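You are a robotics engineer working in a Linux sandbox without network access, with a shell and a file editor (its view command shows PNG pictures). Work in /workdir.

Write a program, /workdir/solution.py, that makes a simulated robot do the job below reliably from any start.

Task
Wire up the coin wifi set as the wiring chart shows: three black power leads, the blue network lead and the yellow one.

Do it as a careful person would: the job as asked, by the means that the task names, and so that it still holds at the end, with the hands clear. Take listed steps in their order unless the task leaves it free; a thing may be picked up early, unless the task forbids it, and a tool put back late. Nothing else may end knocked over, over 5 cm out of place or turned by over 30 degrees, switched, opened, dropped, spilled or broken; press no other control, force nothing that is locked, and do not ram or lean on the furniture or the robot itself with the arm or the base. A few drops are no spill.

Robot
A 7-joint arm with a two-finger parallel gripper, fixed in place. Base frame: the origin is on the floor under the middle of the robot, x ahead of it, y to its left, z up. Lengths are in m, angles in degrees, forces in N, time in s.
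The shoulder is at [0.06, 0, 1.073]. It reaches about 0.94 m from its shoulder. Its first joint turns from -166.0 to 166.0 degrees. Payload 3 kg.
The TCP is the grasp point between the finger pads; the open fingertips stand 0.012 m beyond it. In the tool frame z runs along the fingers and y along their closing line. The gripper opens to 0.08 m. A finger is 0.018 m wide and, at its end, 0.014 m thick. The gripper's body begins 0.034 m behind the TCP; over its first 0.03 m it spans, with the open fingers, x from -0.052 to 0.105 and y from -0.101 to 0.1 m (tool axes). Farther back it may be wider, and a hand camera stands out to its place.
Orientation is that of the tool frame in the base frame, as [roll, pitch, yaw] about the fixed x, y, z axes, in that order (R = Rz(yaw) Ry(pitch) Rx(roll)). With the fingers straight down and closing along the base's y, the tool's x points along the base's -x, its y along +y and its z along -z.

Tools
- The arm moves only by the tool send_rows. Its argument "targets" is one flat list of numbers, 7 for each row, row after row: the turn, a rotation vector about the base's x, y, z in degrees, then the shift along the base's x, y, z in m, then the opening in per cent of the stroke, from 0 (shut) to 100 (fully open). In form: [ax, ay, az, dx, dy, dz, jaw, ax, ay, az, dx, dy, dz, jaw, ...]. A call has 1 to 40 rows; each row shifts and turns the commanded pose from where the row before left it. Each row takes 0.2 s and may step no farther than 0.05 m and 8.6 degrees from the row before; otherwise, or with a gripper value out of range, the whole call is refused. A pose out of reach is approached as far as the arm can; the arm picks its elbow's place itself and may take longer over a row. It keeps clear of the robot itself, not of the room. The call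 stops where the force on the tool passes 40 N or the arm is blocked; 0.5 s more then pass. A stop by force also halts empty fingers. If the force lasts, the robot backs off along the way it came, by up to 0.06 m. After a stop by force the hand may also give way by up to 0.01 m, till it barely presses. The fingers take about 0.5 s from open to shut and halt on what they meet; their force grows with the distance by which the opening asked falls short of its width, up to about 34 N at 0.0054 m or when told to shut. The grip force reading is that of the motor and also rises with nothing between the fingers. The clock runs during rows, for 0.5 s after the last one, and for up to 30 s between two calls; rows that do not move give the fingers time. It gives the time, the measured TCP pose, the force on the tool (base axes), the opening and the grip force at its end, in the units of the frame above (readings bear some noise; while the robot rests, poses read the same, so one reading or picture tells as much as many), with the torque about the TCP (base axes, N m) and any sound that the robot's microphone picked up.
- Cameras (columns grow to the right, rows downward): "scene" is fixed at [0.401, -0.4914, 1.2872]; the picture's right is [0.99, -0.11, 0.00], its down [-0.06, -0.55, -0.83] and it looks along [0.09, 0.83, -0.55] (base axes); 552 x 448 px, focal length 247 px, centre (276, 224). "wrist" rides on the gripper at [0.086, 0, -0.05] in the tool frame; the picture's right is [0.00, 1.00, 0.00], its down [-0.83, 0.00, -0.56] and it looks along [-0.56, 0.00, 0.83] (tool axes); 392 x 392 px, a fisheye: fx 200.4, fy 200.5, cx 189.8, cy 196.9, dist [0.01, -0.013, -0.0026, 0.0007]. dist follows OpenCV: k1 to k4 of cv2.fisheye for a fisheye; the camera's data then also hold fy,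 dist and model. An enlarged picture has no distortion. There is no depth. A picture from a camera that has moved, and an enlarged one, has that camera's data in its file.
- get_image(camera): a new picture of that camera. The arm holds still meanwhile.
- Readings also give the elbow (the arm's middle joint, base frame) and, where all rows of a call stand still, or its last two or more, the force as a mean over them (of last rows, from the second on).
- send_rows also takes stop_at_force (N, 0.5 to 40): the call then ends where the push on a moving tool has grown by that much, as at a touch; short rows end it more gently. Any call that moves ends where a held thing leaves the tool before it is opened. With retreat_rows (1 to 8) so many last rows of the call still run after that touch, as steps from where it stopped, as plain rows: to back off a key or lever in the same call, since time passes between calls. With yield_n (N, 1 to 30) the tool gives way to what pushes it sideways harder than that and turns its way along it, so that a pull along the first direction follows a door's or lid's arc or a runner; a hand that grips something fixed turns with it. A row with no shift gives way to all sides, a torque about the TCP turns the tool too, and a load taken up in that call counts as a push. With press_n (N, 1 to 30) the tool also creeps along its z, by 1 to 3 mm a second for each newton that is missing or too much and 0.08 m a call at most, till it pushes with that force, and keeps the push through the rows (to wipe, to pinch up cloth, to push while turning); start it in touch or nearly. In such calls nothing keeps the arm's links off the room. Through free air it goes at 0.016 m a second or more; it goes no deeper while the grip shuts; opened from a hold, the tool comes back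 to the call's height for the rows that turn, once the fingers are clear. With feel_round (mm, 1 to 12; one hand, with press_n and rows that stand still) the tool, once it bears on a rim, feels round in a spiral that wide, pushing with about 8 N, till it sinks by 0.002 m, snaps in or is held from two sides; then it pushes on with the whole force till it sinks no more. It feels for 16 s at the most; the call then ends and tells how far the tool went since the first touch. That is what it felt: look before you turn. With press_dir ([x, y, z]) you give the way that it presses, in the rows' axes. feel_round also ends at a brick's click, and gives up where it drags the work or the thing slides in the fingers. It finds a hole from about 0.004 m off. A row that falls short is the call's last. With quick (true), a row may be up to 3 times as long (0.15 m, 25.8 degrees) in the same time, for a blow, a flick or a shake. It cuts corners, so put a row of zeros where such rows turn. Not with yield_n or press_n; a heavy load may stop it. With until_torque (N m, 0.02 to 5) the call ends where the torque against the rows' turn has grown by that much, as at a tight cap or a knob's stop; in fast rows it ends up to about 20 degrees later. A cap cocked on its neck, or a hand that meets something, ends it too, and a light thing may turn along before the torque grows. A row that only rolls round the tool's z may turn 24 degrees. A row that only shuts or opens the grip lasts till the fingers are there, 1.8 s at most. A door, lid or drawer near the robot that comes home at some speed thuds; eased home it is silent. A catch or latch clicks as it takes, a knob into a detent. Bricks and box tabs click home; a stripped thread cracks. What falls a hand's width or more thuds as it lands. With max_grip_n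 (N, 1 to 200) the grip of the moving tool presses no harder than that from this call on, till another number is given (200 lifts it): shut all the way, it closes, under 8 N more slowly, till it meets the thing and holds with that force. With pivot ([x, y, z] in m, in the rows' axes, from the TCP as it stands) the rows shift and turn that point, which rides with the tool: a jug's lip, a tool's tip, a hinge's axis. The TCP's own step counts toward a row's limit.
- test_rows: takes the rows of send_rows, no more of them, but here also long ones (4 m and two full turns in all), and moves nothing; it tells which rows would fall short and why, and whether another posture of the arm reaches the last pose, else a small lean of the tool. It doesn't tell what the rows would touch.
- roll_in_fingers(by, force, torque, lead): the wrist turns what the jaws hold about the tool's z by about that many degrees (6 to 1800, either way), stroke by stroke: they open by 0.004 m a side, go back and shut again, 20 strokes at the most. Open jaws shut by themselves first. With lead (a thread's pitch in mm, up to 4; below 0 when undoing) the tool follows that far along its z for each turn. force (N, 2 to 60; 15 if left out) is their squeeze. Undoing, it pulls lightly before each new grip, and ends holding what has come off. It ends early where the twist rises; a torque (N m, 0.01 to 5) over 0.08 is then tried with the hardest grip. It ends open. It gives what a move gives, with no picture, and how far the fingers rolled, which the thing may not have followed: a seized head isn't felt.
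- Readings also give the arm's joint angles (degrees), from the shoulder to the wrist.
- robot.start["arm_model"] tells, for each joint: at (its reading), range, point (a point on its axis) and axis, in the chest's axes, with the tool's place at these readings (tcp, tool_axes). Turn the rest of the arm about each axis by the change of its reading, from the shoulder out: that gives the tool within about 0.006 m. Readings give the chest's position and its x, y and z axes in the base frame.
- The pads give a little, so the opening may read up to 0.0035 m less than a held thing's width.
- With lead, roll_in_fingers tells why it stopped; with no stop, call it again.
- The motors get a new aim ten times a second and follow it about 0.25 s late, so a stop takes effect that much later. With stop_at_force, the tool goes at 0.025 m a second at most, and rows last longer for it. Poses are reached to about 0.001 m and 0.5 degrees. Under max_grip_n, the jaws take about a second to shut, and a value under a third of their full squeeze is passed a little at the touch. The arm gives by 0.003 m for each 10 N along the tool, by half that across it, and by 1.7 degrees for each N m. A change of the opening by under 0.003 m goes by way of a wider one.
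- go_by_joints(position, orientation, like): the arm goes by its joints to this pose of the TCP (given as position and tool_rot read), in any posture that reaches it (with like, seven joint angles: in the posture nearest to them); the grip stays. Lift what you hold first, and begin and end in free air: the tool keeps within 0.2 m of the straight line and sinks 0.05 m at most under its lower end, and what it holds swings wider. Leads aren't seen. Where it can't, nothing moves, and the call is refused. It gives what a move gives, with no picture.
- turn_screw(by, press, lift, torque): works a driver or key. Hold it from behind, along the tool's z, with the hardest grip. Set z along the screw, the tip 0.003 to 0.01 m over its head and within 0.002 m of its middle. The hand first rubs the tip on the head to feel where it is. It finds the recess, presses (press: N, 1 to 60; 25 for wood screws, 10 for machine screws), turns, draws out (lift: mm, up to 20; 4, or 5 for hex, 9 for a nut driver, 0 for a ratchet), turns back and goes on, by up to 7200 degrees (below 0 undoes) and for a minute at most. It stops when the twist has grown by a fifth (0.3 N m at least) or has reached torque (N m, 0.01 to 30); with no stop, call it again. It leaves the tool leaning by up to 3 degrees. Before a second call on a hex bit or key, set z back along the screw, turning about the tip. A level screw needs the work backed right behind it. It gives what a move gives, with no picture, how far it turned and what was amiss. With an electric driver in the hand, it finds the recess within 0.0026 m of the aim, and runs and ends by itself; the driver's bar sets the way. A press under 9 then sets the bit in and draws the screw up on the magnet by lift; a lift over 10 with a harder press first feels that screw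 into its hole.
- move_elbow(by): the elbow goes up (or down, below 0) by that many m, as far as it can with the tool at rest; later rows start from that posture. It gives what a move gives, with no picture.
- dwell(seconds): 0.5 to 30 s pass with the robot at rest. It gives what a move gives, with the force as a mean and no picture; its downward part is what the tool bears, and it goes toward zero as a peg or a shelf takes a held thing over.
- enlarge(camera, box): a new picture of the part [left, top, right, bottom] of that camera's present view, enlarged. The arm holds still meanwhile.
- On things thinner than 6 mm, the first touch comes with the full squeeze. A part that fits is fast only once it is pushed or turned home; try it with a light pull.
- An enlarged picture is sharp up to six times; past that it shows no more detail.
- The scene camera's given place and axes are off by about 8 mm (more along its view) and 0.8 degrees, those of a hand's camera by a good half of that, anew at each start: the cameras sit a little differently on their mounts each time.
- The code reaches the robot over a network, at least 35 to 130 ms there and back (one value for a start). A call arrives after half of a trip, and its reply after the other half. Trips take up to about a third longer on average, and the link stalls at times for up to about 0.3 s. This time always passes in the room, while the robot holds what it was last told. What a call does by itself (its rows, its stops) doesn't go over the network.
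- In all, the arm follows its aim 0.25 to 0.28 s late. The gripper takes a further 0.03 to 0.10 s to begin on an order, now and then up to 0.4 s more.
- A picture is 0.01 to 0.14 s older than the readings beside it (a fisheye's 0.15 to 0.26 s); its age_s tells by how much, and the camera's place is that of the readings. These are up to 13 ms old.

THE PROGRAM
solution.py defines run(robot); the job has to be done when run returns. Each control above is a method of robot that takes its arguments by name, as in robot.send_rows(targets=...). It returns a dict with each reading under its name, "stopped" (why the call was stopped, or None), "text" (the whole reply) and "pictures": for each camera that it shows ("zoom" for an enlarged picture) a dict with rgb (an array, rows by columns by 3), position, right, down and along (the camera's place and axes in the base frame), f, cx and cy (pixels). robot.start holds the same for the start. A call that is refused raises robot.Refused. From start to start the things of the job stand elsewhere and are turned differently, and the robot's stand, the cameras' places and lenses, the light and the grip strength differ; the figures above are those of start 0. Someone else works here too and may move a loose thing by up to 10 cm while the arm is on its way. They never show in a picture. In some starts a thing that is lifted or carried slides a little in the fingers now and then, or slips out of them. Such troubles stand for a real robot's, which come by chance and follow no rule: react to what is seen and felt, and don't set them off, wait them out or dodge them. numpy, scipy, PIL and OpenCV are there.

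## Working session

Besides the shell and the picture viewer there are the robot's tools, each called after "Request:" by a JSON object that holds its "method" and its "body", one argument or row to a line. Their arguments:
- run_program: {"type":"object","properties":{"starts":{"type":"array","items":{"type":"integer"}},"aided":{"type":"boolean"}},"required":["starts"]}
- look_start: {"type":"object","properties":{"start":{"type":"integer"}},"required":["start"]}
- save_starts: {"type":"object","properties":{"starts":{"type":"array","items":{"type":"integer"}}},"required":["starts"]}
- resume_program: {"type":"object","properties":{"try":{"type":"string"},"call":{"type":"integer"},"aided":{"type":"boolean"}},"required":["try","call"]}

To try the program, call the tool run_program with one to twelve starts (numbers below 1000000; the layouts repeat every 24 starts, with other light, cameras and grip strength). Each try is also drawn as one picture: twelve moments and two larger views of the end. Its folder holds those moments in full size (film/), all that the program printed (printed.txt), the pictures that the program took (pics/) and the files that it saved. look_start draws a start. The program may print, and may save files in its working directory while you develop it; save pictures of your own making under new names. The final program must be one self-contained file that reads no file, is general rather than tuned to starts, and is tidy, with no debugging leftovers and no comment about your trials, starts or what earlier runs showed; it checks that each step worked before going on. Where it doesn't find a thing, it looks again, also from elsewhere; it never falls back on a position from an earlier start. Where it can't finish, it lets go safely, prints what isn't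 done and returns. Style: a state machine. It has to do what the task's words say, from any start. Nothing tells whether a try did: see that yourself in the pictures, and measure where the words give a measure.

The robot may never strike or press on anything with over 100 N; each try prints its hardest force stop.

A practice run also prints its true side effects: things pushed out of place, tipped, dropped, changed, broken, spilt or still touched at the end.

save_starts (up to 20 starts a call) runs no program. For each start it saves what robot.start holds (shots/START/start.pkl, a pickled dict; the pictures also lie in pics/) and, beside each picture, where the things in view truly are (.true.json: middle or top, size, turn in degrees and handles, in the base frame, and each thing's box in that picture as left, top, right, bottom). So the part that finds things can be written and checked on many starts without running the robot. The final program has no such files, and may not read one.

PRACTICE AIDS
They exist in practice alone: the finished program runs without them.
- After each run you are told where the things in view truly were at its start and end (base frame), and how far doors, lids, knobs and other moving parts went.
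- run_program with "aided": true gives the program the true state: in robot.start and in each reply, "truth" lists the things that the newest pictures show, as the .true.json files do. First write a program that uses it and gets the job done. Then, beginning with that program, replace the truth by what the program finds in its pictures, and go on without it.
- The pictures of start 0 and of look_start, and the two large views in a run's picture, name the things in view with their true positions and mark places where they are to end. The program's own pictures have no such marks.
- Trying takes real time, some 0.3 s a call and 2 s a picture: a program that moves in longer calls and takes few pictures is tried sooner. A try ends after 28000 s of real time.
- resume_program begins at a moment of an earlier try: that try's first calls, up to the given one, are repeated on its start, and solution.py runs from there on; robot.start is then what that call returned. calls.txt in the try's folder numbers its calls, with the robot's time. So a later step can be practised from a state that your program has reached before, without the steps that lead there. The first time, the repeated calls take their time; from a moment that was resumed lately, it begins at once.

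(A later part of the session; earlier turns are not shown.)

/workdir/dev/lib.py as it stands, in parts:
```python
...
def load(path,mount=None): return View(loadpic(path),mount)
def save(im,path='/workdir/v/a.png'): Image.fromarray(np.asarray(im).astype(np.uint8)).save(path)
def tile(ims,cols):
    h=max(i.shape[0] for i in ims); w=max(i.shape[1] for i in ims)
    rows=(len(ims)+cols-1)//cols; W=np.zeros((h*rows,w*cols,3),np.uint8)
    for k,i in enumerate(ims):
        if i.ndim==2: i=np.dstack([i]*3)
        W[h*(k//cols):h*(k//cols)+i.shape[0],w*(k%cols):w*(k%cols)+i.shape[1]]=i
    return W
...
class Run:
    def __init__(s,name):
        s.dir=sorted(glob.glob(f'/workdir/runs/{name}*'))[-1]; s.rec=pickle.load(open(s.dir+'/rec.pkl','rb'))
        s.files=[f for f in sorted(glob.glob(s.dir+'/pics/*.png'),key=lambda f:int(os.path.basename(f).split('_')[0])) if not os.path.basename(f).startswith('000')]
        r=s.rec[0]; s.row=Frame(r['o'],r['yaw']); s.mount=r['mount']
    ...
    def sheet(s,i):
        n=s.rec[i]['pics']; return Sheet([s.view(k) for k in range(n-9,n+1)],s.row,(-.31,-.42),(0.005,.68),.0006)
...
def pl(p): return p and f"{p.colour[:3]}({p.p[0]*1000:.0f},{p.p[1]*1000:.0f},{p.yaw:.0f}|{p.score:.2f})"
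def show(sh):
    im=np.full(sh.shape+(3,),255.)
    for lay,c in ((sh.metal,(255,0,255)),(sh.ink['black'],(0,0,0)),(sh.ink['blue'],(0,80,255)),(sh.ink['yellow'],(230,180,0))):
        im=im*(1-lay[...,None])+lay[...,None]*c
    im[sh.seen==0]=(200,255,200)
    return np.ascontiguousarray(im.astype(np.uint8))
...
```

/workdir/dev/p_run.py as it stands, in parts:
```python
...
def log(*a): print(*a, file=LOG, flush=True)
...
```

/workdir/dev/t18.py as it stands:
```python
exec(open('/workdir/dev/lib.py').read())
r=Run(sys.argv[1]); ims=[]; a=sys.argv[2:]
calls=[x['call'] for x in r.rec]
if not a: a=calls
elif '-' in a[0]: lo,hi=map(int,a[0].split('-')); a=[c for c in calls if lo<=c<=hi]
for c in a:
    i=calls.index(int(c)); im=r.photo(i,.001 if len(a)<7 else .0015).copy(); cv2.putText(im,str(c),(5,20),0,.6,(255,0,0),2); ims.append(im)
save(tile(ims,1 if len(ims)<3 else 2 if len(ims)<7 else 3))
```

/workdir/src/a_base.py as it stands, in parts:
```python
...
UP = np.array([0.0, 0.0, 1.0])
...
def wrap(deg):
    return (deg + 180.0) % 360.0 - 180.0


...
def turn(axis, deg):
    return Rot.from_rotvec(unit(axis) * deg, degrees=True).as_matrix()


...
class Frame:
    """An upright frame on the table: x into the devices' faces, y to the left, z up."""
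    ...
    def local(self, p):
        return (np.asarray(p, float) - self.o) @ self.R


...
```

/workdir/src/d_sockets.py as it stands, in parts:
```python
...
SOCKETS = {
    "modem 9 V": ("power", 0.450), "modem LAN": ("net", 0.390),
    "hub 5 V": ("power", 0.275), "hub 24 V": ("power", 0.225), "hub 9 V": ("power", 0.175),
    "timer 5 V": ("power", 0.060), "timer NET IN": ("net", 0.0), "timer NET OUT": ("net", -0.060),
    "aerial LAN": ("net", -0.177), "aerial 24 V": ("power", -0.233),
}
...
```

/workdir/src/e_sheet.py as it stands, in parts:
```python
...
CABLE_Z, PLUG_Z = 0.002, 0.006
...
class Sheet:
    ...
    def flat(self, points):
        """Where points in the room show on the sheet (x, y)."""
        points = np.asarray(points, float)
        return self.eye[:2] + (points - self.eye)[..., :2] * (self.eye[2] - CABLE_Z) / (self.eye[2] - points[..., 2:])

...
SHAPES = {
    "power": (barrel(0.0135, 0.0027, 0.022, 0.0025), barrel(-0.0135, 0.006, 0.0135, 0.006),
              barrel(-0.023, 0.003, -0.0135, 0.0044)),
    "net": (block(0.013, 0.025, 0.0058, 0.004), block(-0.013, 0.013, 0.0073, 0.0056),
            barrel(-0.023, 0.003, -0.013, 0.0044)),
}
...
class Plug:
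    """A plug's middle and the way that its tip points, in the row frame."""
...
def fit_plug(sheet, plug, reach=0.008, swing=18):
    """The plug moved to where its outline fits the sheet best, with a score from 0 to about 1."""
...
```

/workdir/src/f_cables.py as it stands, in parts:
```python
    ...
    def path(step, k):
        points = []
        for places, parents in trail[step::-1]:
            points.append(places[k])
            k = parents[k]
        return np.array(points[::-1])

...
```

```bash
cd /workdir && cat > dev/t47.py <<'E'
import sys,glob,re,os
for d in sorted(sum((glob.glob(f'/workdir/runs/{r}_*') for r in sys.argv[1:]),[])):
    try: L=open(d+'/log.txt').read().splitlines()
    except: continue
    P=open(d+'/printed.txt').read() if os.path.exists(d+'/printed.txt') else ''
    m=re.search(r'plugged (\d+) tries (\[.*?\])',P)
    c=lambda p: sum(bool(re.search(p,l)) for l in L)
    odd=[]
    for i,l in enumerate(L):
        k=re.search(r'true held (\[.*?\]) tilt (\d+)',l)
        if k and abs(int(k[2])-90)>6:
            nxt=next((x for x in L[i+1:] if ' insert > ' in x),'')
            odd.append(k[2]+('+' if 'try_hold' in nxt else '-'))
    print(os.path.basename(d), m and m[1], m and m[2].replace(' ',''), 'pop',c(r' pop')-c(r'unplug > (hoist|lay)'),'unpl',c(r' unplug > '),'hoist',c(r' hoist > '),'pinch',c(r' pinch > '),'strt',c(r' straighten > '),'wd',c('> withdraw'),'short',c(' short '),'slip',c('held thing left'),'tilt',odd, 'STUCK' if 'STUCK' in P else '')
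E
python3 dev/t47.py 028 029 030 031 032
```

```text
028_start25 2 [20,20,20,1,20] pop 0 unpl 0 hoist 0 pinch 0 strt 0 wd 0 short 1 slip 0 tilt [] 
028_start28 2 [20,20,20,1,20] pop 0 unpl 0 hoist 0 pinch 0 strt 0 wd 0 short 1 slip 0 tilt [] 
028_start30 2 [20,20,20,1,20] pop 0 unpl 0 hoist 0 pinch 0 strt 0 wd 0 short 1 slip 0 tilt [] 
028_start32 2 [20,20,20,1,20] pop 0 unpl 0 hoist 0 pinch 0 strt 0 wd 0 short 12 slip 0 tilt [] 
028_start38 2 [20,20,20,1,20] pop 0 unpl 0 hoist 0 pinch 0 strt 0 wd 0 short 1 slip 0 tilt [] 
028_start40 2 [20,20,20,1,20] pop 0 unpl 0 hoist 0 pinch 0 strt 0 wd 0 short 8 slip 0 tilt [] 
028_start44 2 [20,20,20,1,20] pop 0 unpl 0 hoist 0 pinch 0 strt 0 wd 0 short 16 slip 0 tilt [] 
028_start47 2 [20,20,20,1,20] pop 0 unpl 0 hoist 0 pinch 0 strt 0 wd 0 short 1 slip 0 tilt [] 
029_start25 0 [0,0,0,0,0] pop 0 unpl 0 hoist 0 pinch 0 strt 0 wd 0 short 0 slip 0 tilt [] 
029_start29 0 [0,0,0,0,0] pop 0 unpl 0 hoist 0 pinch 0 strt 0 wd 0 short 0 slip 0 tilt [] 
029_start30 0 [0,0,0,0,0] pop 0 unpl 0 hoist 0 pinch 0 strt 0 wd 0 short 0 slip 0 tilt [] 
029_start32 0 [0,0,0,0,0] pop 0 unpl 0 hoist 0 pinch 0 strt 0 wd 0 short 0 slip 0 tilt [] 
029_start36 0 [0,0,0,0,0] pop 0 unpl 0 hoist 0 pinch 0 strt 0 wd 0 short 0 slip 1 tilt [] 
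029_start38 0 [0,0,0,0,0] pop 0 unpl 0 hoist 0 pinch 0 strt 0 wd 0 short 0 slip 0 tilt [] 
029_start43 0 [0,0,0,0,0] pop 0 unpl 0 hoist 0 pinch 0 strt 0 wd 0 short 0 slip 0 tilt [] 
029_start45 0 [0,0,0,0,0] pop 0 unpl 0 hoist 0 pinch 0 strt 0 wd 0 short 5 slip 0 tilt [] 
030_start25 2 [20,20,20,1,20] pop 0 unpl 0 hoist 0 pinch 0 strt 0 wd 0 short 7 slip 0 tilt [] 
030_start28 2 [20,20,20,1,20] pop 0 unpl 0 hoist 0 pinch 0 strt 0 wd 0 short 12 slip 0 tilt [] 
030_start30 2 [20,20,20,1,20] pop 0 unpl 0 hoist 0 pinch 0 strt 0 wd 0 short 16 slip 0 tilt [] 
030_start32 2 [20,20,20,1,20] pop 0 unpl 0 hoist 0 pinch 0 strt 0 wd 0 short 23 slip 0 tilt [] 
030_start38 2 [20,20,20,1,20] pop 0 unpl 0 hoist 0 pinch 0 strt 0 wd 0 short 11 slip 0 tilt [] 
030_start44 2 [20,20,20,1,20] pop 0 unpl 0 hoist 0 pinch 0 strt 0 wd 0 short 4 slip 0 tilt [] 
030_start45 2 [20,20,20,1,20] pop 0 unpl 0 hoist 0 pinch 0 strt 0 wd 0 short 15 slip 0 tilt [] 
030_start47 2 [20,20,20,1,20] pop 0 unpl 0 hoist 0 pinch 0 strt 0 wd 0 short 3 slip 0 tilt [] 
031_start25 2 [20,20,20,1,20] pop 0 unpl 0 hoist 0 pinch 0 strt 0 wd 0 short 8 slip 0 tilt [] 
031_start29 1 [20,20,20,1,20] pop 1 unpl 0 hoist 0 pinch 0 strt 0 wd 0 short 8 slip 0 tilt [] 
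031_start30 2 [20,20,20,1,20] pop 1 unpl 0 hoist 0 pinch 0 strt 0 wd 0 short 8 slip 0 tilt [] 
031_start36 2 [20,20,20,2,20] pop 0 unpl 0 hoist 0 pinch 0 strt 0 wd 0 short 14 slip 0 tilt [] 
031_start38 2 [20,20,20,1,20] pop 1 unpl 0 hoist 0 pinch 0 strt 0 wd 0 short 6 slip 1 tilt [] 
031_start44 2 [20,20,20,1,20] pop 0 unpl 0 hoist 0 pinch 0 strt 0 wd 0 short 4 slip 0 tilt [] 
031_start45 2 [20,20,20,1,20] pop 0 unpl 0 hoist 0 pinch 0 strt 0 wd 0 short 16 slip 0 tilt [] 
031_start47 2 [20,20,20,1,20] pop 0 unpl 0 hoist 0 pinch 0 strt 0 wd 0 short 11 slip 0 tilt [] 
032_start24 10 [2,3,2,3,4] pop 0 unpl 1 hoist 1 pinch 1 strt 1 wd 0 short 0 slip 0 tilt [] 
032_start25 10 [2,2,5,3,3] pop 0 unpl 0 hoist 1 pinch 3 strt 0 wd 0 short 0 slip 1 tilt [] 
032_start26 10 [2,2,2,2,2] pop 0 unpl 0 hoist 0 pinch 0 strt 0 wd 0 short 0 slip 0 tilt [] 
032_start27 10 [6,2,2,3,2] pop 0 unpl 0 hoist 1 pinch 3 strt 0 wd 0 short 0 slip 3 tilt [] 
032_start28 10 [2,2,3,2,2] pop 0 unpl 0 hoist 1 pinch 0 strt 0 wd 0 short 0 slip 0 tilt ['97+'] 
032_start31 10 [3,2,2,3,2] pop 0 unpl 0 hoist 2 pinch 1 strt 0 wd 0 short 0 slip 1 tilt ['103+'] 
032_start34 8 [6,2,3,4,5] pop 2 unpl 1 hoist 2 pinch 4 strt 0 wd 0 short 8 slip 1 tilt [] STUCK
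032_start35 10 [2,2,2,8,4] pop 0 unpl 1 hoist 2 pinch 4 strt 0 wd 0 short 0 slip 1 tilt [] 
032_start36 10 [4,2,19,2,2] pop 1 unpl 0 hoist 3 pinch 14 strt 0 wd 2 short 0 slip 1 tilt ['62-', '81+'] 
032_start37 8 [8,2,2,2,1] pop 1 unpl 1 hoist 2 pinch 4 strt 0 wd 1 short 0 slip 0 tilt ['66-'] STUCK
032_start42 10 [2,2,2,4,2] pop 0 unpl 0 hoist 1 pinch 1 strt 0 wd 0 short 0 slip 0 tilt [] 
032_start46 10 [2,2,2,2,2] pop 0 unpl 0 hoist 2 pinch 0 strt 0 wd 0 short 0 slip 0 tilt ['99+', '98+'] 
```

```bash
cd /workdir && cat dev/t43.py; grep -n "true held" runs/032_start36/log.txt | tail -5 | cut -c1-140; grep -n "true held" runs/032_start37/log.txt | tail -4| cut -c1-140; ls runs/032_start36/pics | tail -3; python3 dev/t18.py 032_start36 900-1120; grep -n CABLE_LENGTH src/a_base.py src/e_sheet.py | head -3
```

```text
exec(open('/workdir/dev/lib.py').read())
ims=[]
for a in sys.argv[3:]:
    s,ks=a.split(':'); d=glob.glob(f'/workdir/runs/{sys.argv[1]}_start{s}')[0]
    files=[f for f in sorted(glob.glob(d+'/pics/*.png'),key=lambda f:int(os.path.basename(f).split('_')[0])) if not os.path.basename(f).startswith('000')]
    for k in map(int,ks.split(',')):
        im=cv2.resize(np.array(Image.open(files[k-1]).convert('RGB')),(300,300)); cv2.putText(im,f'{s}:{k}',(5,20),0,.6,(255,0,0),2); ims.append(im)
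save(tile(ims,int(sys.argv[2])))
306:925 1193s/1488 carry > insert true held [ 1.5  0.1 -8.2] tilt 85 pic 414 j [49.2, 36.8, 8.6, 114.8, -10.5, 29.1, 20.4]
326:971 1249s/1579 carry > insert true held [  5.5   0.6 -12.6] tilt 90 pic 429 j [39.8, 34.2, 6.4, 119.0, -7.6, 27.1, 6.8]
352:1041 1332s/1670 carry > insert true held [ 3.8 -0.  -4.7] tilt 62 pic 455 j [63.7, 43.6, 9.1, 101.4, -10.8, 35.7, 34.0]
371:1091 1423s/1764 carry > insert true held [ 2.6  0.4 -7.6] tilt 81 pic 470 j [82.0, 43.9, -10.0, 101.0, 12.0, 35.8, 20.3]
388:1132 1476s/1831 carry > insert true held [ 4.  -0.2 -7.6] tilt 91 pic 485 j [71.7, 43.7, -35.7, 114.0, 43.2, 36.4, -37.8]
136:381 499s/677 carry > insert true held [ 3.5 -0.1 -7.2] tilt 90 pic 149 j [37.6, 41.2, 0.9, 105.7, -1.2, 33.1, -5.7]
157:438 556s/785 carry > insert true held [  1.8  -0.  -10.3] tilt 90 pic 175 j [34.6, 42.4, -1.5, 102.9, 2.3, 34.6, -13.6]
202:566 728s/1025 carry > insert true held [ 2.  -0.1 -7. ] tilt 90 pic 234 j [20.8, 50.2, -2.0, 88.2, 3.0, 41.5, -27.9]
241:677 876s/1224 carry > insert true held [ 0.4  0.4 -4.6] tilt 66 pic 286 j [56.4, 42.9, 2.3, 102.2, -2.8, 35.0, 15.6]
998_zoom.png
999_zoom.json
999_zoom.png
```

View /workdir/v/a.png

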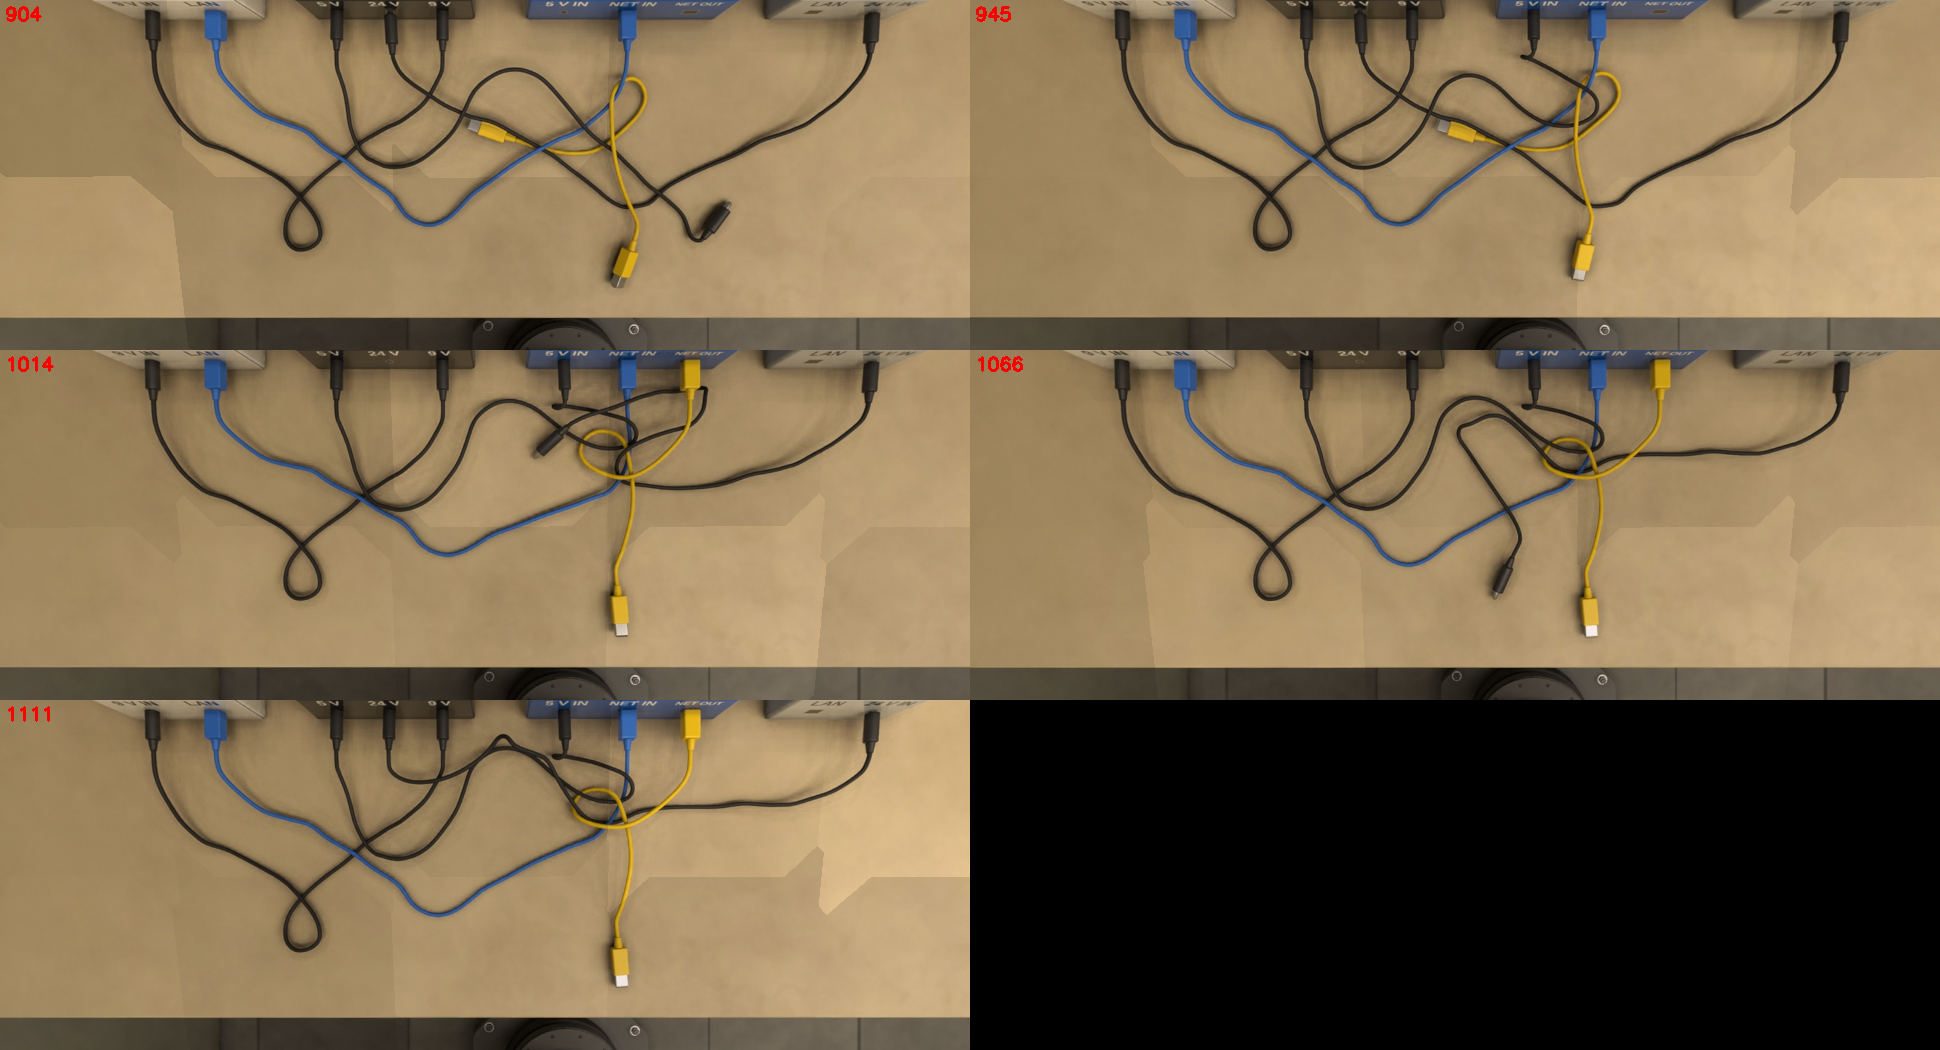

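```bash
cd /workdir && sed -i 's/(300,300)/(450,450)/' dev/t43.py && python3 dev/t43.py 032 4 36:426,427,428,429 37:172,173,174,175; grep -n "CABLE_LENGTH =" src/*.py
```

```text
src/f_cables.py:5:CABLE_LENGTH = {"black": 0.555, "blue": 0.535, "yellow": 0.358}      # from boot to boot
```

View /workdir/v/a.png

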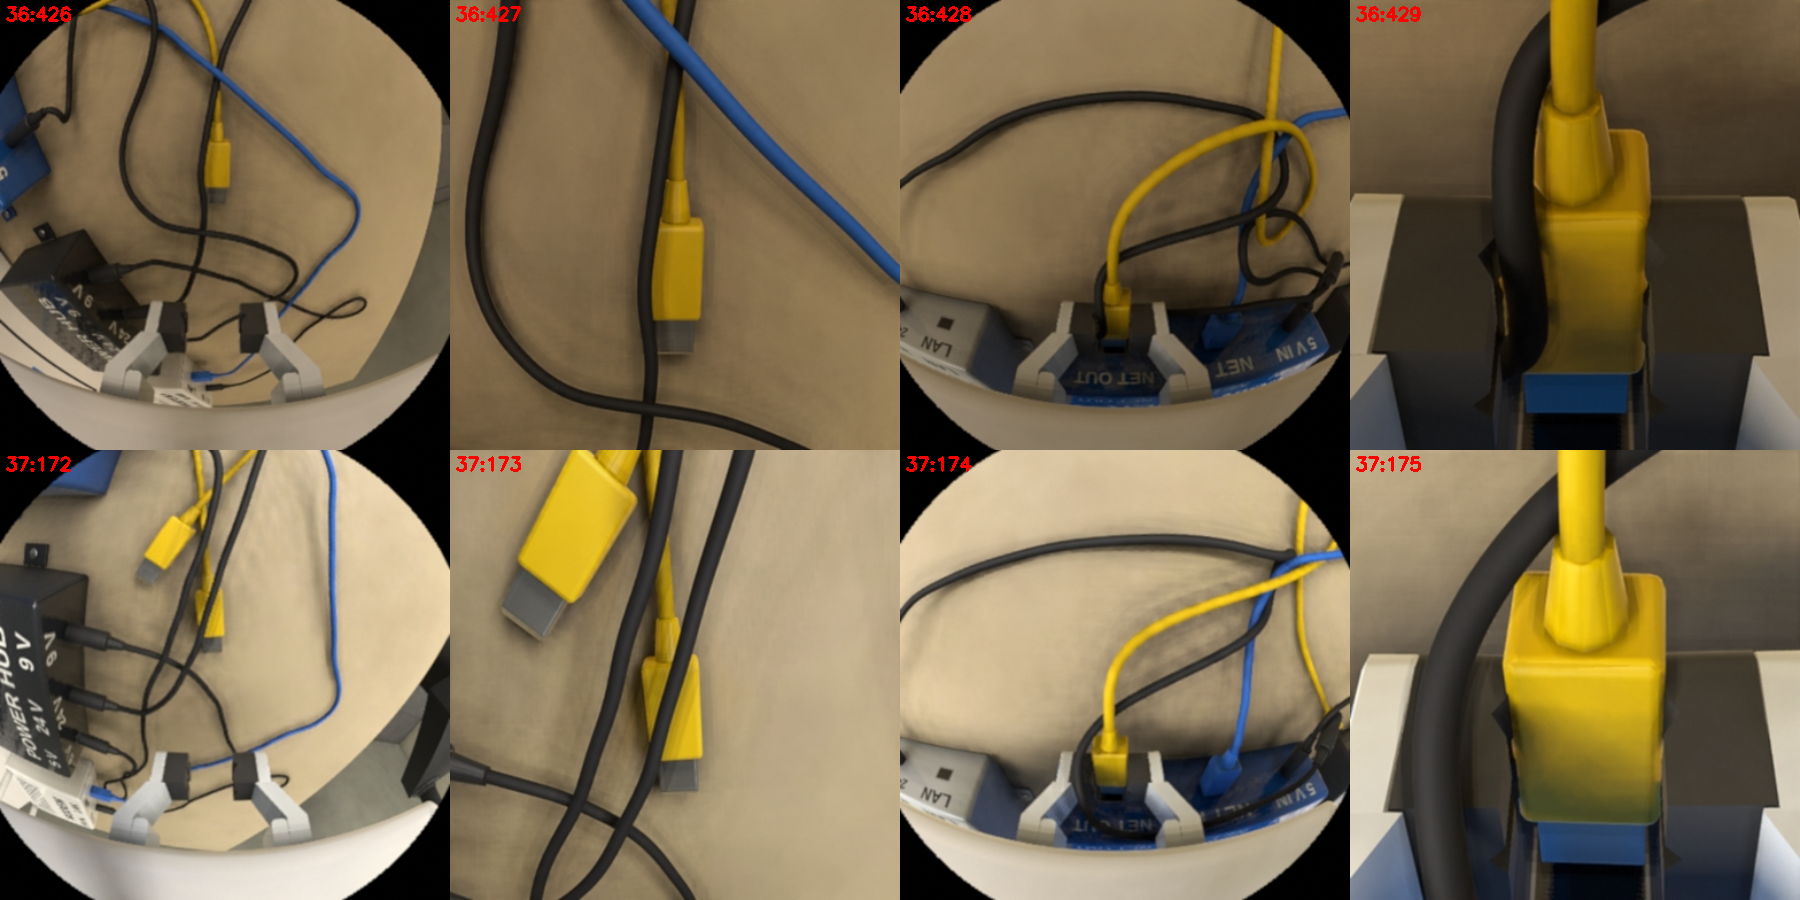

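```bash
cd /workdir && cat dev/lib.py; ls runs/032_start36 | head -20; cat > dev/t48.py <<'E'
exec(open('/workdir/dev/lib.py').read())
import pickle
for d in sorted(sum((glob.glob(f'/workdir/runs/{r}_*') for r in sys.argv[1:]),[])):
    rec=pickle.load(open(d+'/rec.pkl','rb'))[-1]; f=Frame(rec['o'],rec['yaw']); out=[]
    for t in rec['truth']:
        if 'plug' not in t['name']: continue
        p=f.local(t['centre']); s=min(SOCKETS,key=lambda s:abs(SOCKETS[s][1]-p[1]))
        if p[2]>.02: out.append(f"{s.replace(' ','')[:9]}:{p[0]*1000:.0f},{(p[1]-SOCKETS[s][1])*1000:.0f},{wrap(t['turn']-f.yaw+45)%90-45:.0f}°")
    print(os.path.basename(d)[4:],' '.join(sorted(out)))
E
python3 dev/t48.py 032
```

```text
import glob, json, os, pickle, sys, time
from PIL import Image
for _f in sorted(glob.glob('/workdir/src/*.py')):
    exec(compile(open(_f).read(), _f, 'exec'))
def loadpic(path):
    path=path.replace('.png','')
    d=json.load(open(path+'.json')); d['rgb']=np.array(Image.open(path+'.png').convert('RGB')); return d
def load(path,mount=None): return View(loadpic(path),mount)
def save(im,path='/workdir/v/a.png'): Image.fromarray(np.asarray(im).astype(np.uint8)).save(path)
def tile(ims,cols):
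    h=max(i.shape[0] for i in ims); w=max(i.shape[1] for i in ims)
    rows=(len(ims)+cols-1)//cols; W=np.zeros((h*rows,w*cols,3),np.uint8)
    for k,i in enumerate(ims):
        if i.ndim==2: i=np.dstack([i]*3)
        W[h*(k//cols):h*(k//cols)+i.shape[0],w*(k%cols):w*(k%cols)+i.shape[1]]=i
    return W
np.set_printoptions(precision=4,suppress=True,linewidth=170)
class Run:
    def __init__(s,name):
        s.dir=sorted(glob.glob(f'/workdir/runs/{name}*'))[-1]; s.rec=pickle.load(open(s.dir+'/rec.pkl','rb'))
        s.files=[f for f in sorted(glob.glob(s.dir+'/pics/*.png'),key=lambda f:int(os.path.basename(f).split('_')[0])) if not os.path.basename(f).startswith('000')]
        r=s.rec[0]; s.row=Frame(r['o'],r['yaw']); s.mount=r['mount']
    def view(s,k): return load(s.files[k-1],s.mount)
    def sheet(s,i):
        n=s.rec[i]['pics']; return Sheet([s.view(k) for k in range(n-9,n+1)],s.row,(-.31,-.42),(0.005,.68),.0006)
    def plugged(s,i): return {k:seated(c,k) for k,c in s.rec[i]['plugged'].items()}
    def loose(s,i,sh):
        L=[]
        for c,n in dict(black=6,blue=2,yellow=2).items():
            t=[p for p in s.plugged(i).values() if p.colour==c]
            if len(t)<n: L+=find_plugs(sh,c,n-len(t),t)
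        return L
    def photo(s,i,res=.001):
        n=s.rec[i]['pics']; V=[s.view(k) for k in range(n-9,n+1)]
        y,x=np.meshgrid(.62-np.arange(int(.97/res))*res,.02-np.arange(round(.35/res))*res)
        G=s.row.world(np.stack([x,y,0*x+.002],-1)); best=np.full(x.shape,-1e9); im=np.zeros(x.shape+(3,),np.uint8)
        for v in V:
            uv=v.pixel(G); d=np.minimum(uv.min(-1),(392-uv).min(-1)); k=d>best; best[k]=d[k]; im[k]=v.sample(G)[k]
        return im
def pl(p): return p and f"{p.colour[:3]}({p.p[0]*1000:.0f},{p.p[1]*1000:.0f},{p.yaw:.0f}|{p.score:.2f})"
def show(sh):
    im=np.full(sh.shape+(3,),255.)
    for lay,c in ((sh.metal,(255,0,255)),(sh.ink['black'],(0,0,0)),(sh.ink['blue'],(0,80,255)),(sh.ink['yellow'],(230,180,0))):
        im=im*(1-lay[...,None])+lay[...,None]*c
    im[sh.seen==0]=(200,255,200)
    return np.ascontiguousarray(im.astype(np.uint8))
def draw(sh,P,im):
    for p in P:
        for part in p.parts():
            k=(sh.flat(part)-sh.lo)/sh.res
            cv2.polylines(im,[cv2.convexHull(np.round(k[:,::-1]*8).astype(np.int32))],True,(255,0,0),1,cv2.LINE_AA,3)
    return im
import ctypes
_c = ctypes.CDLL('libc.so.6'); _c.mallopt(-3, 32 << 20); _c.mallopt(-1, 1 << 30); cv2.setNumThreads(1)
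calls.txt
film
film.png
log.txt
pics
printed.txt
rec.pkl
solution.pyTraceback (most recent call last):
  File "/workdir/dev/t48.py", line 8, in <module>
    if p[2]>.02: out.append(f"{s.replace(' ','')[:9]}:{p[0]*1000:.0f},{(p[1]-SOCKETS[s][1])*1000:.0f},{wrap(t['turn']-f.yaw+45)%90-45:.0f}°")
                                                                                                            ~^^^^^^^^
KeyError: 'turn'
```

```bash
cd /workdir && cat src/e_sheet.py
```

```text
# ---------------------------------------------------------------- the table seen from above

TABLE_EDGE = -0.30      # the table's front edge in the row frame
CABLE_Z, PLUG_Z = 0.002, 0.006


def over_wood(rgb, table, res):
    """A picture of the table divided by the bare wood's own colour and shading."""
    a = rgb.astype(np.float32) + 3
    small = cv2.resize(np.dstack([a, table.astype(np.float32)]), None, fx=0.25, fy=0.25, interpolation=cv2.INTER_AREA)
    light, tint, wood = np.log(small[..., 1]), np.log(small[..., 1:3] / small[..., :1]), small[..., 3] > 0.99
    if wood.any():
        wood &= light > np.percentile(light[wood], 70) - 0.5
        wood &= abs(tint - np.median(tint[wood], axis=0)).max(2) < 0.10
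    small *= (cv2.erode(wood.astype(np.float32), np.ones((3, 3))) + 1e-4 * wood)[..., None]
    small = cv2.GaussianBlur(small, (0, 0), 0.002 / res) + 0.02 * cv2.GaussianBlur(small, (0, 0), 0.008 / res)
    small += 1e-4 * small.mean((0, 1)) + 1e-12
    return a / cv2.resize(small[..., :3] / small[..., 3:], a.shape[1::-1])


class Sheet:
    """Enlarged pictures from one place, laid on the table in the row frame and sorted by colour."""

    def __init__(self, views, row, lo, hi, res):
        self.lo, self.res, self.eye = np.array(lo, float), res, row.local(views[0].p)
        self.shape = tuple(int(n) for n in np.ceil((np.array(hi) - lo) / res))
        x = self.lo[0] + np.arange(self.shape[0])[:, None] * res
        table = ((x > TABLE_EDGE + 0.003) & (x < -0.001)).astype(np.float32)
        total, weight = np.zeros(self.shape + (3,), np.float32), np.zeros(self.shape, np.float32)
        for view in views:
            lens = np.array([[view.f, 0, view.cx - 0.5], [0, view.fy, view.cy - 0.5], [0, 0, 1]])
            H = lens @ view.R.T @ np.c_[row.R[:, 1] * res, row.R[:, 0] * res, row.world([*lo, CABLE_Z]) - view.p]
            fade = np.outer(*(ramp(np.minimum(np.arange(n), np.arange(n)[::-1]), 1, 25) for n in view.rgb.shape[:2]))
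            rgb, inside = (cv2.warpPerspective(image, H, self.shape[::-1], flags=cv2.INTER_LINEAR | cv2.WARP_INVERSE_MAP)
                           for image in (view.rgb, fade.astype(np.float32)))
            inside *= table
            left, top, width, height = cv2.boundingRect((inside > 0).view(np.uint8))
            if min(width, height) > 24:
                part = np.s_[top:top + height, left:left + width]
                total[part] += inside[part][..., None] * over_wood(rgb[part], inside[part] > 0, res)
                weight[part] += inside[part]
        self.seen = (weight > 0).astype(np.float32)
        r, g, b = cv2.split((total + 1e-9) / (weight[..., None] + 1e-9))
        cool, warm = ramp(b / r, 1.7, 2.3), (r + g) / 2 - b
        blue, yellow = ramp(b - r, 0.1, 0.5) * cool, ramp(warm, 0.15, 0.55)
        dark, grey = ramp(g, 0.8, 0.45), ramp(b / r, 1.02, 1.22)
        plain = 1 - np.maximum(cool, ramp(warm, 0.1, 0.3))
        black = np.maximum(dark * (0.35 + 0.65 * grey), ramp(b / r, 1.15, 1.3) * ramp(r, 0.9, 0.6)) * plain
        self.ink = {"black": black, "blue": blue, "yellow": yellow}
        self.signed = {name: (ink - 0.5) * self.seen for name, ink in self.ink.items()}
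        self.metal = np.maximum(grey * ramp(b, 0.45, 0.7), ramp(np.minimum(r, b), 1.1, 1.3)) * (1 - yellow)
        self.by_blue = cv2.dilate(blue, self.disc(0.02))        # here shadows on the wood are tinted and look like things
        sheen = self.by_blue * ramp(cv2.erode(g, self.disc(0.0015)), 0.35, 0.45)
        self.thing = np.maximum(np.maximum(black, self.metal) * (1 - sheen), np.maximum(blue, yellow))

    def disc(self, size):
        return cv2.getStructuringElement(cv2.MORPH_ELLIPSE, (int(size / self.res) | 1,) * 2)

    def place(self, index):
        return self.lo + np.asarray(index) * self.res

    def flat(self, points):
        """Where points in the room show on the sheet (x, y)."""
        points = np.asarray(points, float)
        return self.eye[:2] + (points - self.eye)[..., :2] * (self.eye[2] - CABLE_Z) / (self.eye[2] - points[..., 2:])

    def lift(self, xy, z):
        """The point at height z that shows at xy."""
        return np.r_[self.eye[:2] + (xy - self.eye[:2]) * (self.eye[2] - z) / (self.eye[2] - CABLE_Z), z]

    def at(self, layer, xy):
        """Values of a layer at a 2-D grid of places."""
        k = ((xy - self.lo) / self.res).astype(np.float32)
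        return cv2.remap(layer, k[..., 1], k[..., 0], cv2.INTER_LINEAR)


# ---------------------------------------------------------------- plugs

def barrel(x0, r0, x1, r1):
    t = np.arange(12) * np.pi / 6
    return np.vstack([np.c_[np.full(12, x), r * np.cos(t), r * np.sin(t)] for x, r in ((x0, r0), (x1, r1))])


def block(x0, x1, y, z):
    return box_edges(x0, x1, -y, y, -z, z, n=2)


# Each kind's tip, body and boot about the plug's middle, with x towards the tip.
SHAPES = {
    "power": (barrel(0.0135, 0.0027, 0.022, 0.0025), barrel(-0.0135, 0.006, 0.0135, 0.006),
              barrel(-0.023, 0.003, -0.0135, 0.0044)),
    "net": (block(0.013, 0.025, 0.0058, 0.004), block(-0.013, 0.013, 0.0073, 0.0056),
            barrel(-0.023, 0.003, -0.013, 0.0044)),
}
KIND = {"black": "power", "blue": "net", "yellow": "net"}
HALF_WIDTH = {"power": 0.006, "net": 0.0075}


class Plug:
    """A plug's middle and the way that its tip points, in the row frame."""

    def __init__(self, colour, p, yaw, score=0.0):
        self.colour, self.kind, self.p, self.yaw, self.score = colour, KIND[colour], np.array(p, float), wrap(yaw), score

    def parts(self):
        return [self.p + shape @ turn(UP, self.yaw).T for shape in SHAPES[self.kind]]

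    def axis(self, back=0.013, ahead=0.013):
        return self.p + np.linspace(-back, ahead, 9)[:, None] * heading(self.yaw)

    def rear(self):
        return self.p - 0.023 * heading(self.yaw)

    def offset(self, other):
        """How far the ends of two plugs lie from each other."""
        return np.linalg.norm(self.axis() - other.axis(), axis=1).max()


def stencil(sheet, plug):
    """Masks of a plug's tip, its coloured part and the rim round it as the sheet shows them, along its own axes."""
    half = np.round(np.array([0.036, 0.019]) / sheet.res).astype(int)
    masks = []
    for part in plug.parts():
        k = (sheet.flat(part) - sheet.flat(plug.p)) @ turn(UP, plug.yaw)[:2, :2] / sheet.res + half
        fine = np.zeros(3 * (2 * half + 1), np.uint8)
        cv2.fillConvexPoly(fine, cv2.convexHull(np.round(3 * k[:, ::-1] + 1).astype(np.int32)), 1)
        masks.append(cv2.resize(fine.astype(np.float32), None, fx=1 / 3, fy=1 / 3, interpolation=cv2.INTER_AREA))
    tip, body, boot = masks
    solid = np.maximum(body, boot)
    away = cv2.distanceTransform((np.maximum(solid, tip) < 0.5).astype(np.uint8), cv2.DIST_L2, 3) * sheet.res
    u, v = (np.indices(tip.shape) - half[:, None, None]) * sheet.res
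    rim = (away < 0.0035) * (1 - np.maximum(solid, tip)) * (u > u[boot > 0.5].min() + 0.001)
    return tip * (1 - solid), solid, rim.astype(np.float32), u, v


def fit_plug(sheet, plug, reach=0.008, swing=18):
    """The plug moved to where its outline fits the sheet best, with a score from 0 to about 1."""
    for shift, angles in ((reach, np.arange(-swing, swing + 1, 6)), (0.003, np.arange(-4, 5, 1.0))):
        tip, solid, rim, u, v = stencil(sheet, plug)
        middle, n = sheet.flat(plug.p), int(shift / sheet.res)
        grid = (np.dstack(np.indices(np.add(tip.shape, 2 * n))) - np.array(tip.shape) // 2 - n) * sheet.res
        fits = []
        for angle in angles:
            xy = middle + grid @ turn(UP, plug.yaw + angle)[:2, :2].T
            fit = cv2.matchTemplate(sheet.at(sheet.signed[plug.colour], xy), solid - 0.9 * rim, cv2.TM_CCORR) / solid.sum()
            if plug.kind == "power":
                fit += 0.2 * cv2.matchTemplate(sheet.at(sheet.metal, xy), tip / tip.sum(), cv2.TM_CCORR)
            fits.append(fit)
        fits = np.array(fits)
        weight = np.maximum(fits - fits.max() + 0.01, 0)
        a, i, j = ndimage.center_of_mass(weight)
        yaw = plug.yaw + np.interp(a, np.arange(len(angles)), angles)
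        middle = middle + turn(UP, yaw)[:2, :2] @ (np.array([i, j]) - n) * sheet.res
        plug = Plug(plug.colour, sheet.lift(middle, plug.p[2]), yaw)
    xy = middle + np.dstack([u, v]) @ turn(UP, plug.yaw)[:2, :2].T
    colour, metal, seen = (sheet.at(layer, xy) for layer in (sheet.ink[plug.colour], sheet.metal, sheet.seen))

    def share(layer, mask):
        return float((layer * mask).sum() / ((mask * (0.2 + 0.8 * seen)).sum() + 1e-6))

    flanks = [share(colour, solid * (side * v > 0.003) * (end * u > 0)) for side in (-1, 1) for end in (-1, 1)]
    plug.score = (0.6 * share(colour, solid) + 0.4 * np.sort(flanks)[:2].mean() - 0.4 * share(colour, rim)
                  - 0.3 * share(colour, rim * (u > 0.014)) + 0.5 * min(share(metal, tip), 0.4)
                  - 0.6 * (1 - share(colour, solid * (u < -0.017))) - 0.1)
    return plug


def find_plugs(sheet, colour, count, taken=()):
    """Up to count loose plugs of a colour, the clearest first; taken are plugs already known."""
    step = 0.002 / sheet.res
    ink = cv2.resize(sheet.ink[colour], None, fx=1 / step, fy=1 / step, interpolation=cv2.INTER_AREA)
    grid, width = (np.dstack(np.indices((17, 17))) - 8) * 0.002, HALF_WIDTH[KIND[colour]]
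    best, way = np.zeros_like(ink), np.zeros_like(ink)
    for yaw in range(0, 180, 15):
        u, v = abs(grid @ turn(UP, yaw)[:2, :2]).transpose(2, 0, 1)
        core = ramp(u, 0.014, 0.012) * ramp(v, width + 0.0005, width - 0.0015)
        rim = ramp(u, 0.014, 0.012) * ramp(abs(v - width - 0.003), 0.003, 0.001)
        fit = cv2.filter2D(ink, -1, (core / core.sum() - 0.5 * rim / rim.sum()).astype(np.float32))
        way[fit > best], best = yaw, np.maximum(best, fit)
    peaks = np.argwhere((best == cv2.dilate(best, np.ones((5, 5)))) & (best > 0.4))
    fits = []
    for i, j in sorted(peaks, key=lambda k: -best[tuple(k)])[:2 * count + len(taken) + 4]:
        p = sheet.lift(sheet.place((np.array([i, j]) + 0.5) * step), PLUG_Z)
        fits += [fit_plug(sheet, Plug(colour, p, way[i, j] + flip)) for flip in (0, 180)]
    found = []
    for plug in sorted(fits, key=lambda f: -f.score):
        others = [sheet.flat(other.axis(0.02, 0.016)) for other in (*taken, *found)]
        if plug.score > 0.35 and all(cKDTree(o).query(sheet.flat(plug.axis(0.008, 0.008)))[0].min() > 0.007 for o in others):
            found.append(plug)
    return found[:count]
```

```bash
cd /workdir && python3 -c "
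import pickle
r=pickle.load(open('runs/032_start36/rec.pkl','rb'))[-1]
print([t for t in r['truth'] if 'plug' in t['name']][0]); print([t['name'] for t in r['truth']])"
```

```text
{'name': 'power plug', 'centre': [0.238, 0.676, 0.767], 'size': [0.012, 0.012, 0.046], 'yaw': -45.0, 'tilt': 88, 'foot_top_z': [0.759, 0.774]}
['power lead', 'power plug', 'power plug', 'power lead', 'power plug', 'power plug', 'power lead', 'power plug', 'power plug', 'blue network lead', 'blue network plug', 'blue network plug', 'yellow network lead', 'yellow network plug', 'yellow network plug']
```

```bash
cd /workdir && sed -i "s/wrap(t\['turn'\]-f.yaw+45)%90-45:.0f}°/(t['yaw']-f.yaw+45)%90-45:.0f}°/; s/s.replace(' ','')\[:9\]/s[0]+s.split()[-1][0]+s.split()[1][:2]/" dev/t48.py && python3 dev/t48.py 032; cat src/d_sockets.py | head -30
```

```text
start24 aLLA:-13,1,-0° aV24:-15,1,-1° hV24:-14,0,2° hV5:-14,1,-0° hV9:-14,1,-0° mLLA:-12,1,-0° mV9:-14,1,-0° tINE:-13,1,-0° tONE:-13,1,-0° tV5:-14,1,-1°
start25 aLLA:-12,-0,-0° aV24:-14,1,-2° hV24:-14,0,-0° hV5:-14,-0,1° hV9:-14,1,-1° mLLA:-12,-0,1° mV9:-14,0,-1° tINE:-15,-2,5° tONE:-13,-1,1° tV5:-14,-0,-1°
start26 aLLA:-11,-0,0° aV24:-13,0,-1° hV24:-13,-0,0° hV5:-13,-0,0° hV9:-13,0,0° mLLA:-11,0,0° mV9:-13,0,0° tINE:-11,-0,0° tONE:-11,0,0° tV5:-13,-0,0°
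start27 aLLA:-13,1,0° aV24:-14,1,-1° hV24:-14,0,0° hV5:-14,1,0° hV9:-14,1,0° mLLA:-13,1,0° mV9:-14,0,0° tINE:-12,1,0° tONE:-12,0,0° tV5:-14,1,0°
start28 aLLA:-11,-1,-0° aV24:-13,-0,-1° hV24:-13,-1,-0° hV5:-12,-0,-0° hV9:-13,-0,-0° mLLA:-11,-1,-0° mV9:-13,-1,-0° tINE:-11,0,-2° tONE:-11,-1,-0° tV5:-12,-0,-1°
start31 aLLA:-12,2,-3° aV24:-14,1,-1° hV24:-14,0,2° hV5:-14,1,-0° hV9:-14,1,-1° mLLA:-12,0,-0° mV9:-14,1,-0° tINE:-11,1,-0° tONE:-12,1,-0° tV5:-14,1,1°
start34 aV24:-13,1,-3° hV24:-13,-0,1° hV5:-13,-1,1° hV9:-14,0,-0° mLLA:-12,0,-0° mV9:-13,-1,1° tINE:-12,-0,-1° tV5:-14,-0,1°
start35 aLLA:-10,0,-0° aV24:-12,-0,-0° hV24:-12,-1,1° hV5:-12,0,-0° hV9:-12,-0,-0° mLLA:-11,-0,-0° mV9:-12,-1,-0° tINE:-10,0,-0° tONE:-11,-0,-0° tV5:-12,0,-0°
start36 aLLA:-12,1,-1° aV24:-15,1,-2° hV24:-14,0,11° hV5:-13,0,-0° hV9:-14,1,-0° mLLA:-11,1,1° mV9:-13,1,6° tINE:-11,0,1° tONE:-11,1,-0° tV5:-14,-0,1°
start37 aV24:-16,0,-2° hV5:-16,1,-2° hV9:-15,0,-0° mLLA:-13,-1,1° mV9:-15,-0,1° tINE:-13,1,-0° tONE:-13,-0,-0° tV5:-14,-0,-1°
start42 aLLA:-11,0,-0° aV24:-12,-0,-0° hV24:-12,0,1° hV5:-13,0,-0° hV9:-12,1,-1° mLLA:-11,1,-0° mV9:-12,-0,-0° tINE:-11,0,-0° tONE:-10,0,-0° tV5:-13,0,-1°
start46 aLLA:-12,1,0° aV24:-14,2,-2° hV24:-14,1,0° hV5:-14,1,-1° hV9:-14,1,-1° mLLA:-12,0,2° mV9:-14,1,1° tINE:-12,1,0° tONE:-12,1,-1° tV5:-14,1,0°


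# ---------------------------------------------------------------- sockets

# The set, left to right: each socket's kind and its place along the row.
SOCKETS = {
    "modem 9 V": ("power", 0.450), "modem LAN": ("net", 0.390),
    "hub 5 V": ("power", 0.275), "hub 24 V": ("power", 0.225), "hub 9 V": ("power", 0.175),
    "timer 5 V": ("power", 0.060), "timer NET IN": ("net", 0.0), "timer NET OUT": ("net", -0.060),
    "aerial LAN": ("net", -0.177), "aerial 24 V": ("power", -0.233),
}
SOCKET_Z = 0.025
HOLE = {"power": (0.0033, 0.0033), "net": (0.0066, 0.0046)}      # half width and half height


def hole_outline(kind):
    """Points on a hole's edge with their outward normals, side by side in four equal groups."""
    a, b = HOLE[kind]
    if kind == "power":
        t = np.radians(np.arange(32) * 11.25 - 39.375)
        normals = np.c_[np.cos(t), np.sin(t)]
        return normals * a, normals
    normals = np.repeat([[1.0, 0], [0, 1], [-1, 0], [0, -1]], 8, axis=0)
    along = np.tile(np.linspace(-0.75, 0.75, 8), 4)[:, None] * normals[:, ::-1]
    return (normals + along) * [a, b], normals


def face_picture(view, row, centre, half, res):
    """Log brightness of the face plane round centre (row frame): columns run along y, rows along z."""
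    ny, nz = int(half[0] / res), int(half[1] / res)
```

```bash
cd /workdir && cat > dev/t49.py <<'E'
exec(open('/workdir/dev/lib.py').read())
from multiprocessing import Pool
TILT=[0]
_parts=Plug.parts
def parts(s):
    if not TILT[0]: return _parts(s)
    return [s.p+[0,0,.004]+shape@(turn(UP,s.yaw)@turn(np.array([0,1.,0]),24)).T for shape in SHAPES[s.kind]]
Plug.parts=parts
def job(a):
    name,i=a; R=Run(name); r=R.rec[i]; out=[]
    T=[t for t in r['truth'] if t['name']=='power plug' and abs(t['tilt']-90)>15 and R.row.local(t['centre'])[2]<.014]
    if not T: return out
    sh=R.sheet(i)
    for t in T:
        p=R.row.local(t['centre']); res=[]
        for TILT[0] in (0,1):
            f=max((fit_plug(sh,Plug('black',np.r_[p[:2],PLUG_Z],y),.005,18) for y in range(0,360,30)),key=lambda f:f.score); res.append(pl(f))
        k=((sh.flat(p)-sh.lo)/sh.res).astype(int); im=show(sh)[max(k[0]-70,0):k[0]+70,max(k[1]-70,0):k[1]+70]
        out.append((f"{name} {r['call']} {(p*1000).round()} tilt {t['tilt']} {res}",cv2.resize(im,(280,280))))
    return out
J=[]
for d in sorted(sum((glob.glob(f'/workdir/runs/{r}_*') for r in sys.argv[1:]),[])):
    if os.path.exists(d+'/rec.pkl'):
        n=os.path.basename(d); J+=[(n,i) for i,r in enumerate(Run(n).rec) if r['truth']]
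with Pool(4) as P: O=sum(P.map(job,J),[])
for s,_ in O: print(s)
save(tile([i for _,i in O][:28],7))
E
ls runs | cut -c1-3 | uniq | tr '\n' ' '; nproc; python3 dev/t49.py 020 021 022 023 024 032
```

```text
003 004 005 006 007 008 009 010 011 012 013 014 015 016 017 018 019 020 021 022 023 024 025 026 027 028 029 030 031 032 2
032_start34 576 [-191.  266.   14.] tilt 57 ['bla(-195,259,-112|0.29)', 'bla(-194,258,-118|0.24)']
032_start36 806 [-155.  -17.   10.] tilt 67 ['bla(-154,-19,-40|0.17)', 'bla(-155,-17,-46|0.22)']
032_start36 820 [-155.  -17.   10.] tilt 67 ['bla(-154,-20,-40|0.09)', 'bla(-155,-18,-46|0.26)']
032_start36 1014 [-74.  72.  10.] tilt 65 ['bla(-73,71,132|0.60)', 'bla(-73,71,131|0.58)']
032_start37 644 [-220.  168.   11.] tilt 66 ['bla(-220,170,89|0.26)', 'bla(-219,169,93|0.27)']
032_start37 657 [-220.  168.   11.] tilt 66 ['bla(-219,169,92|0.37)', 'bla(-219,169,93|0.34)']
032_start37 699 [-240.  230.   11.] tilt 66 ['bla(-239,232,63|0.21)', 'bla(-238,231,70|0.24)']
032_start37 712 [-240.  230.   11.] tilt 66 ['bla(-238,232,69|0.28)', 'bla(-238,231,70|0.28)']
```

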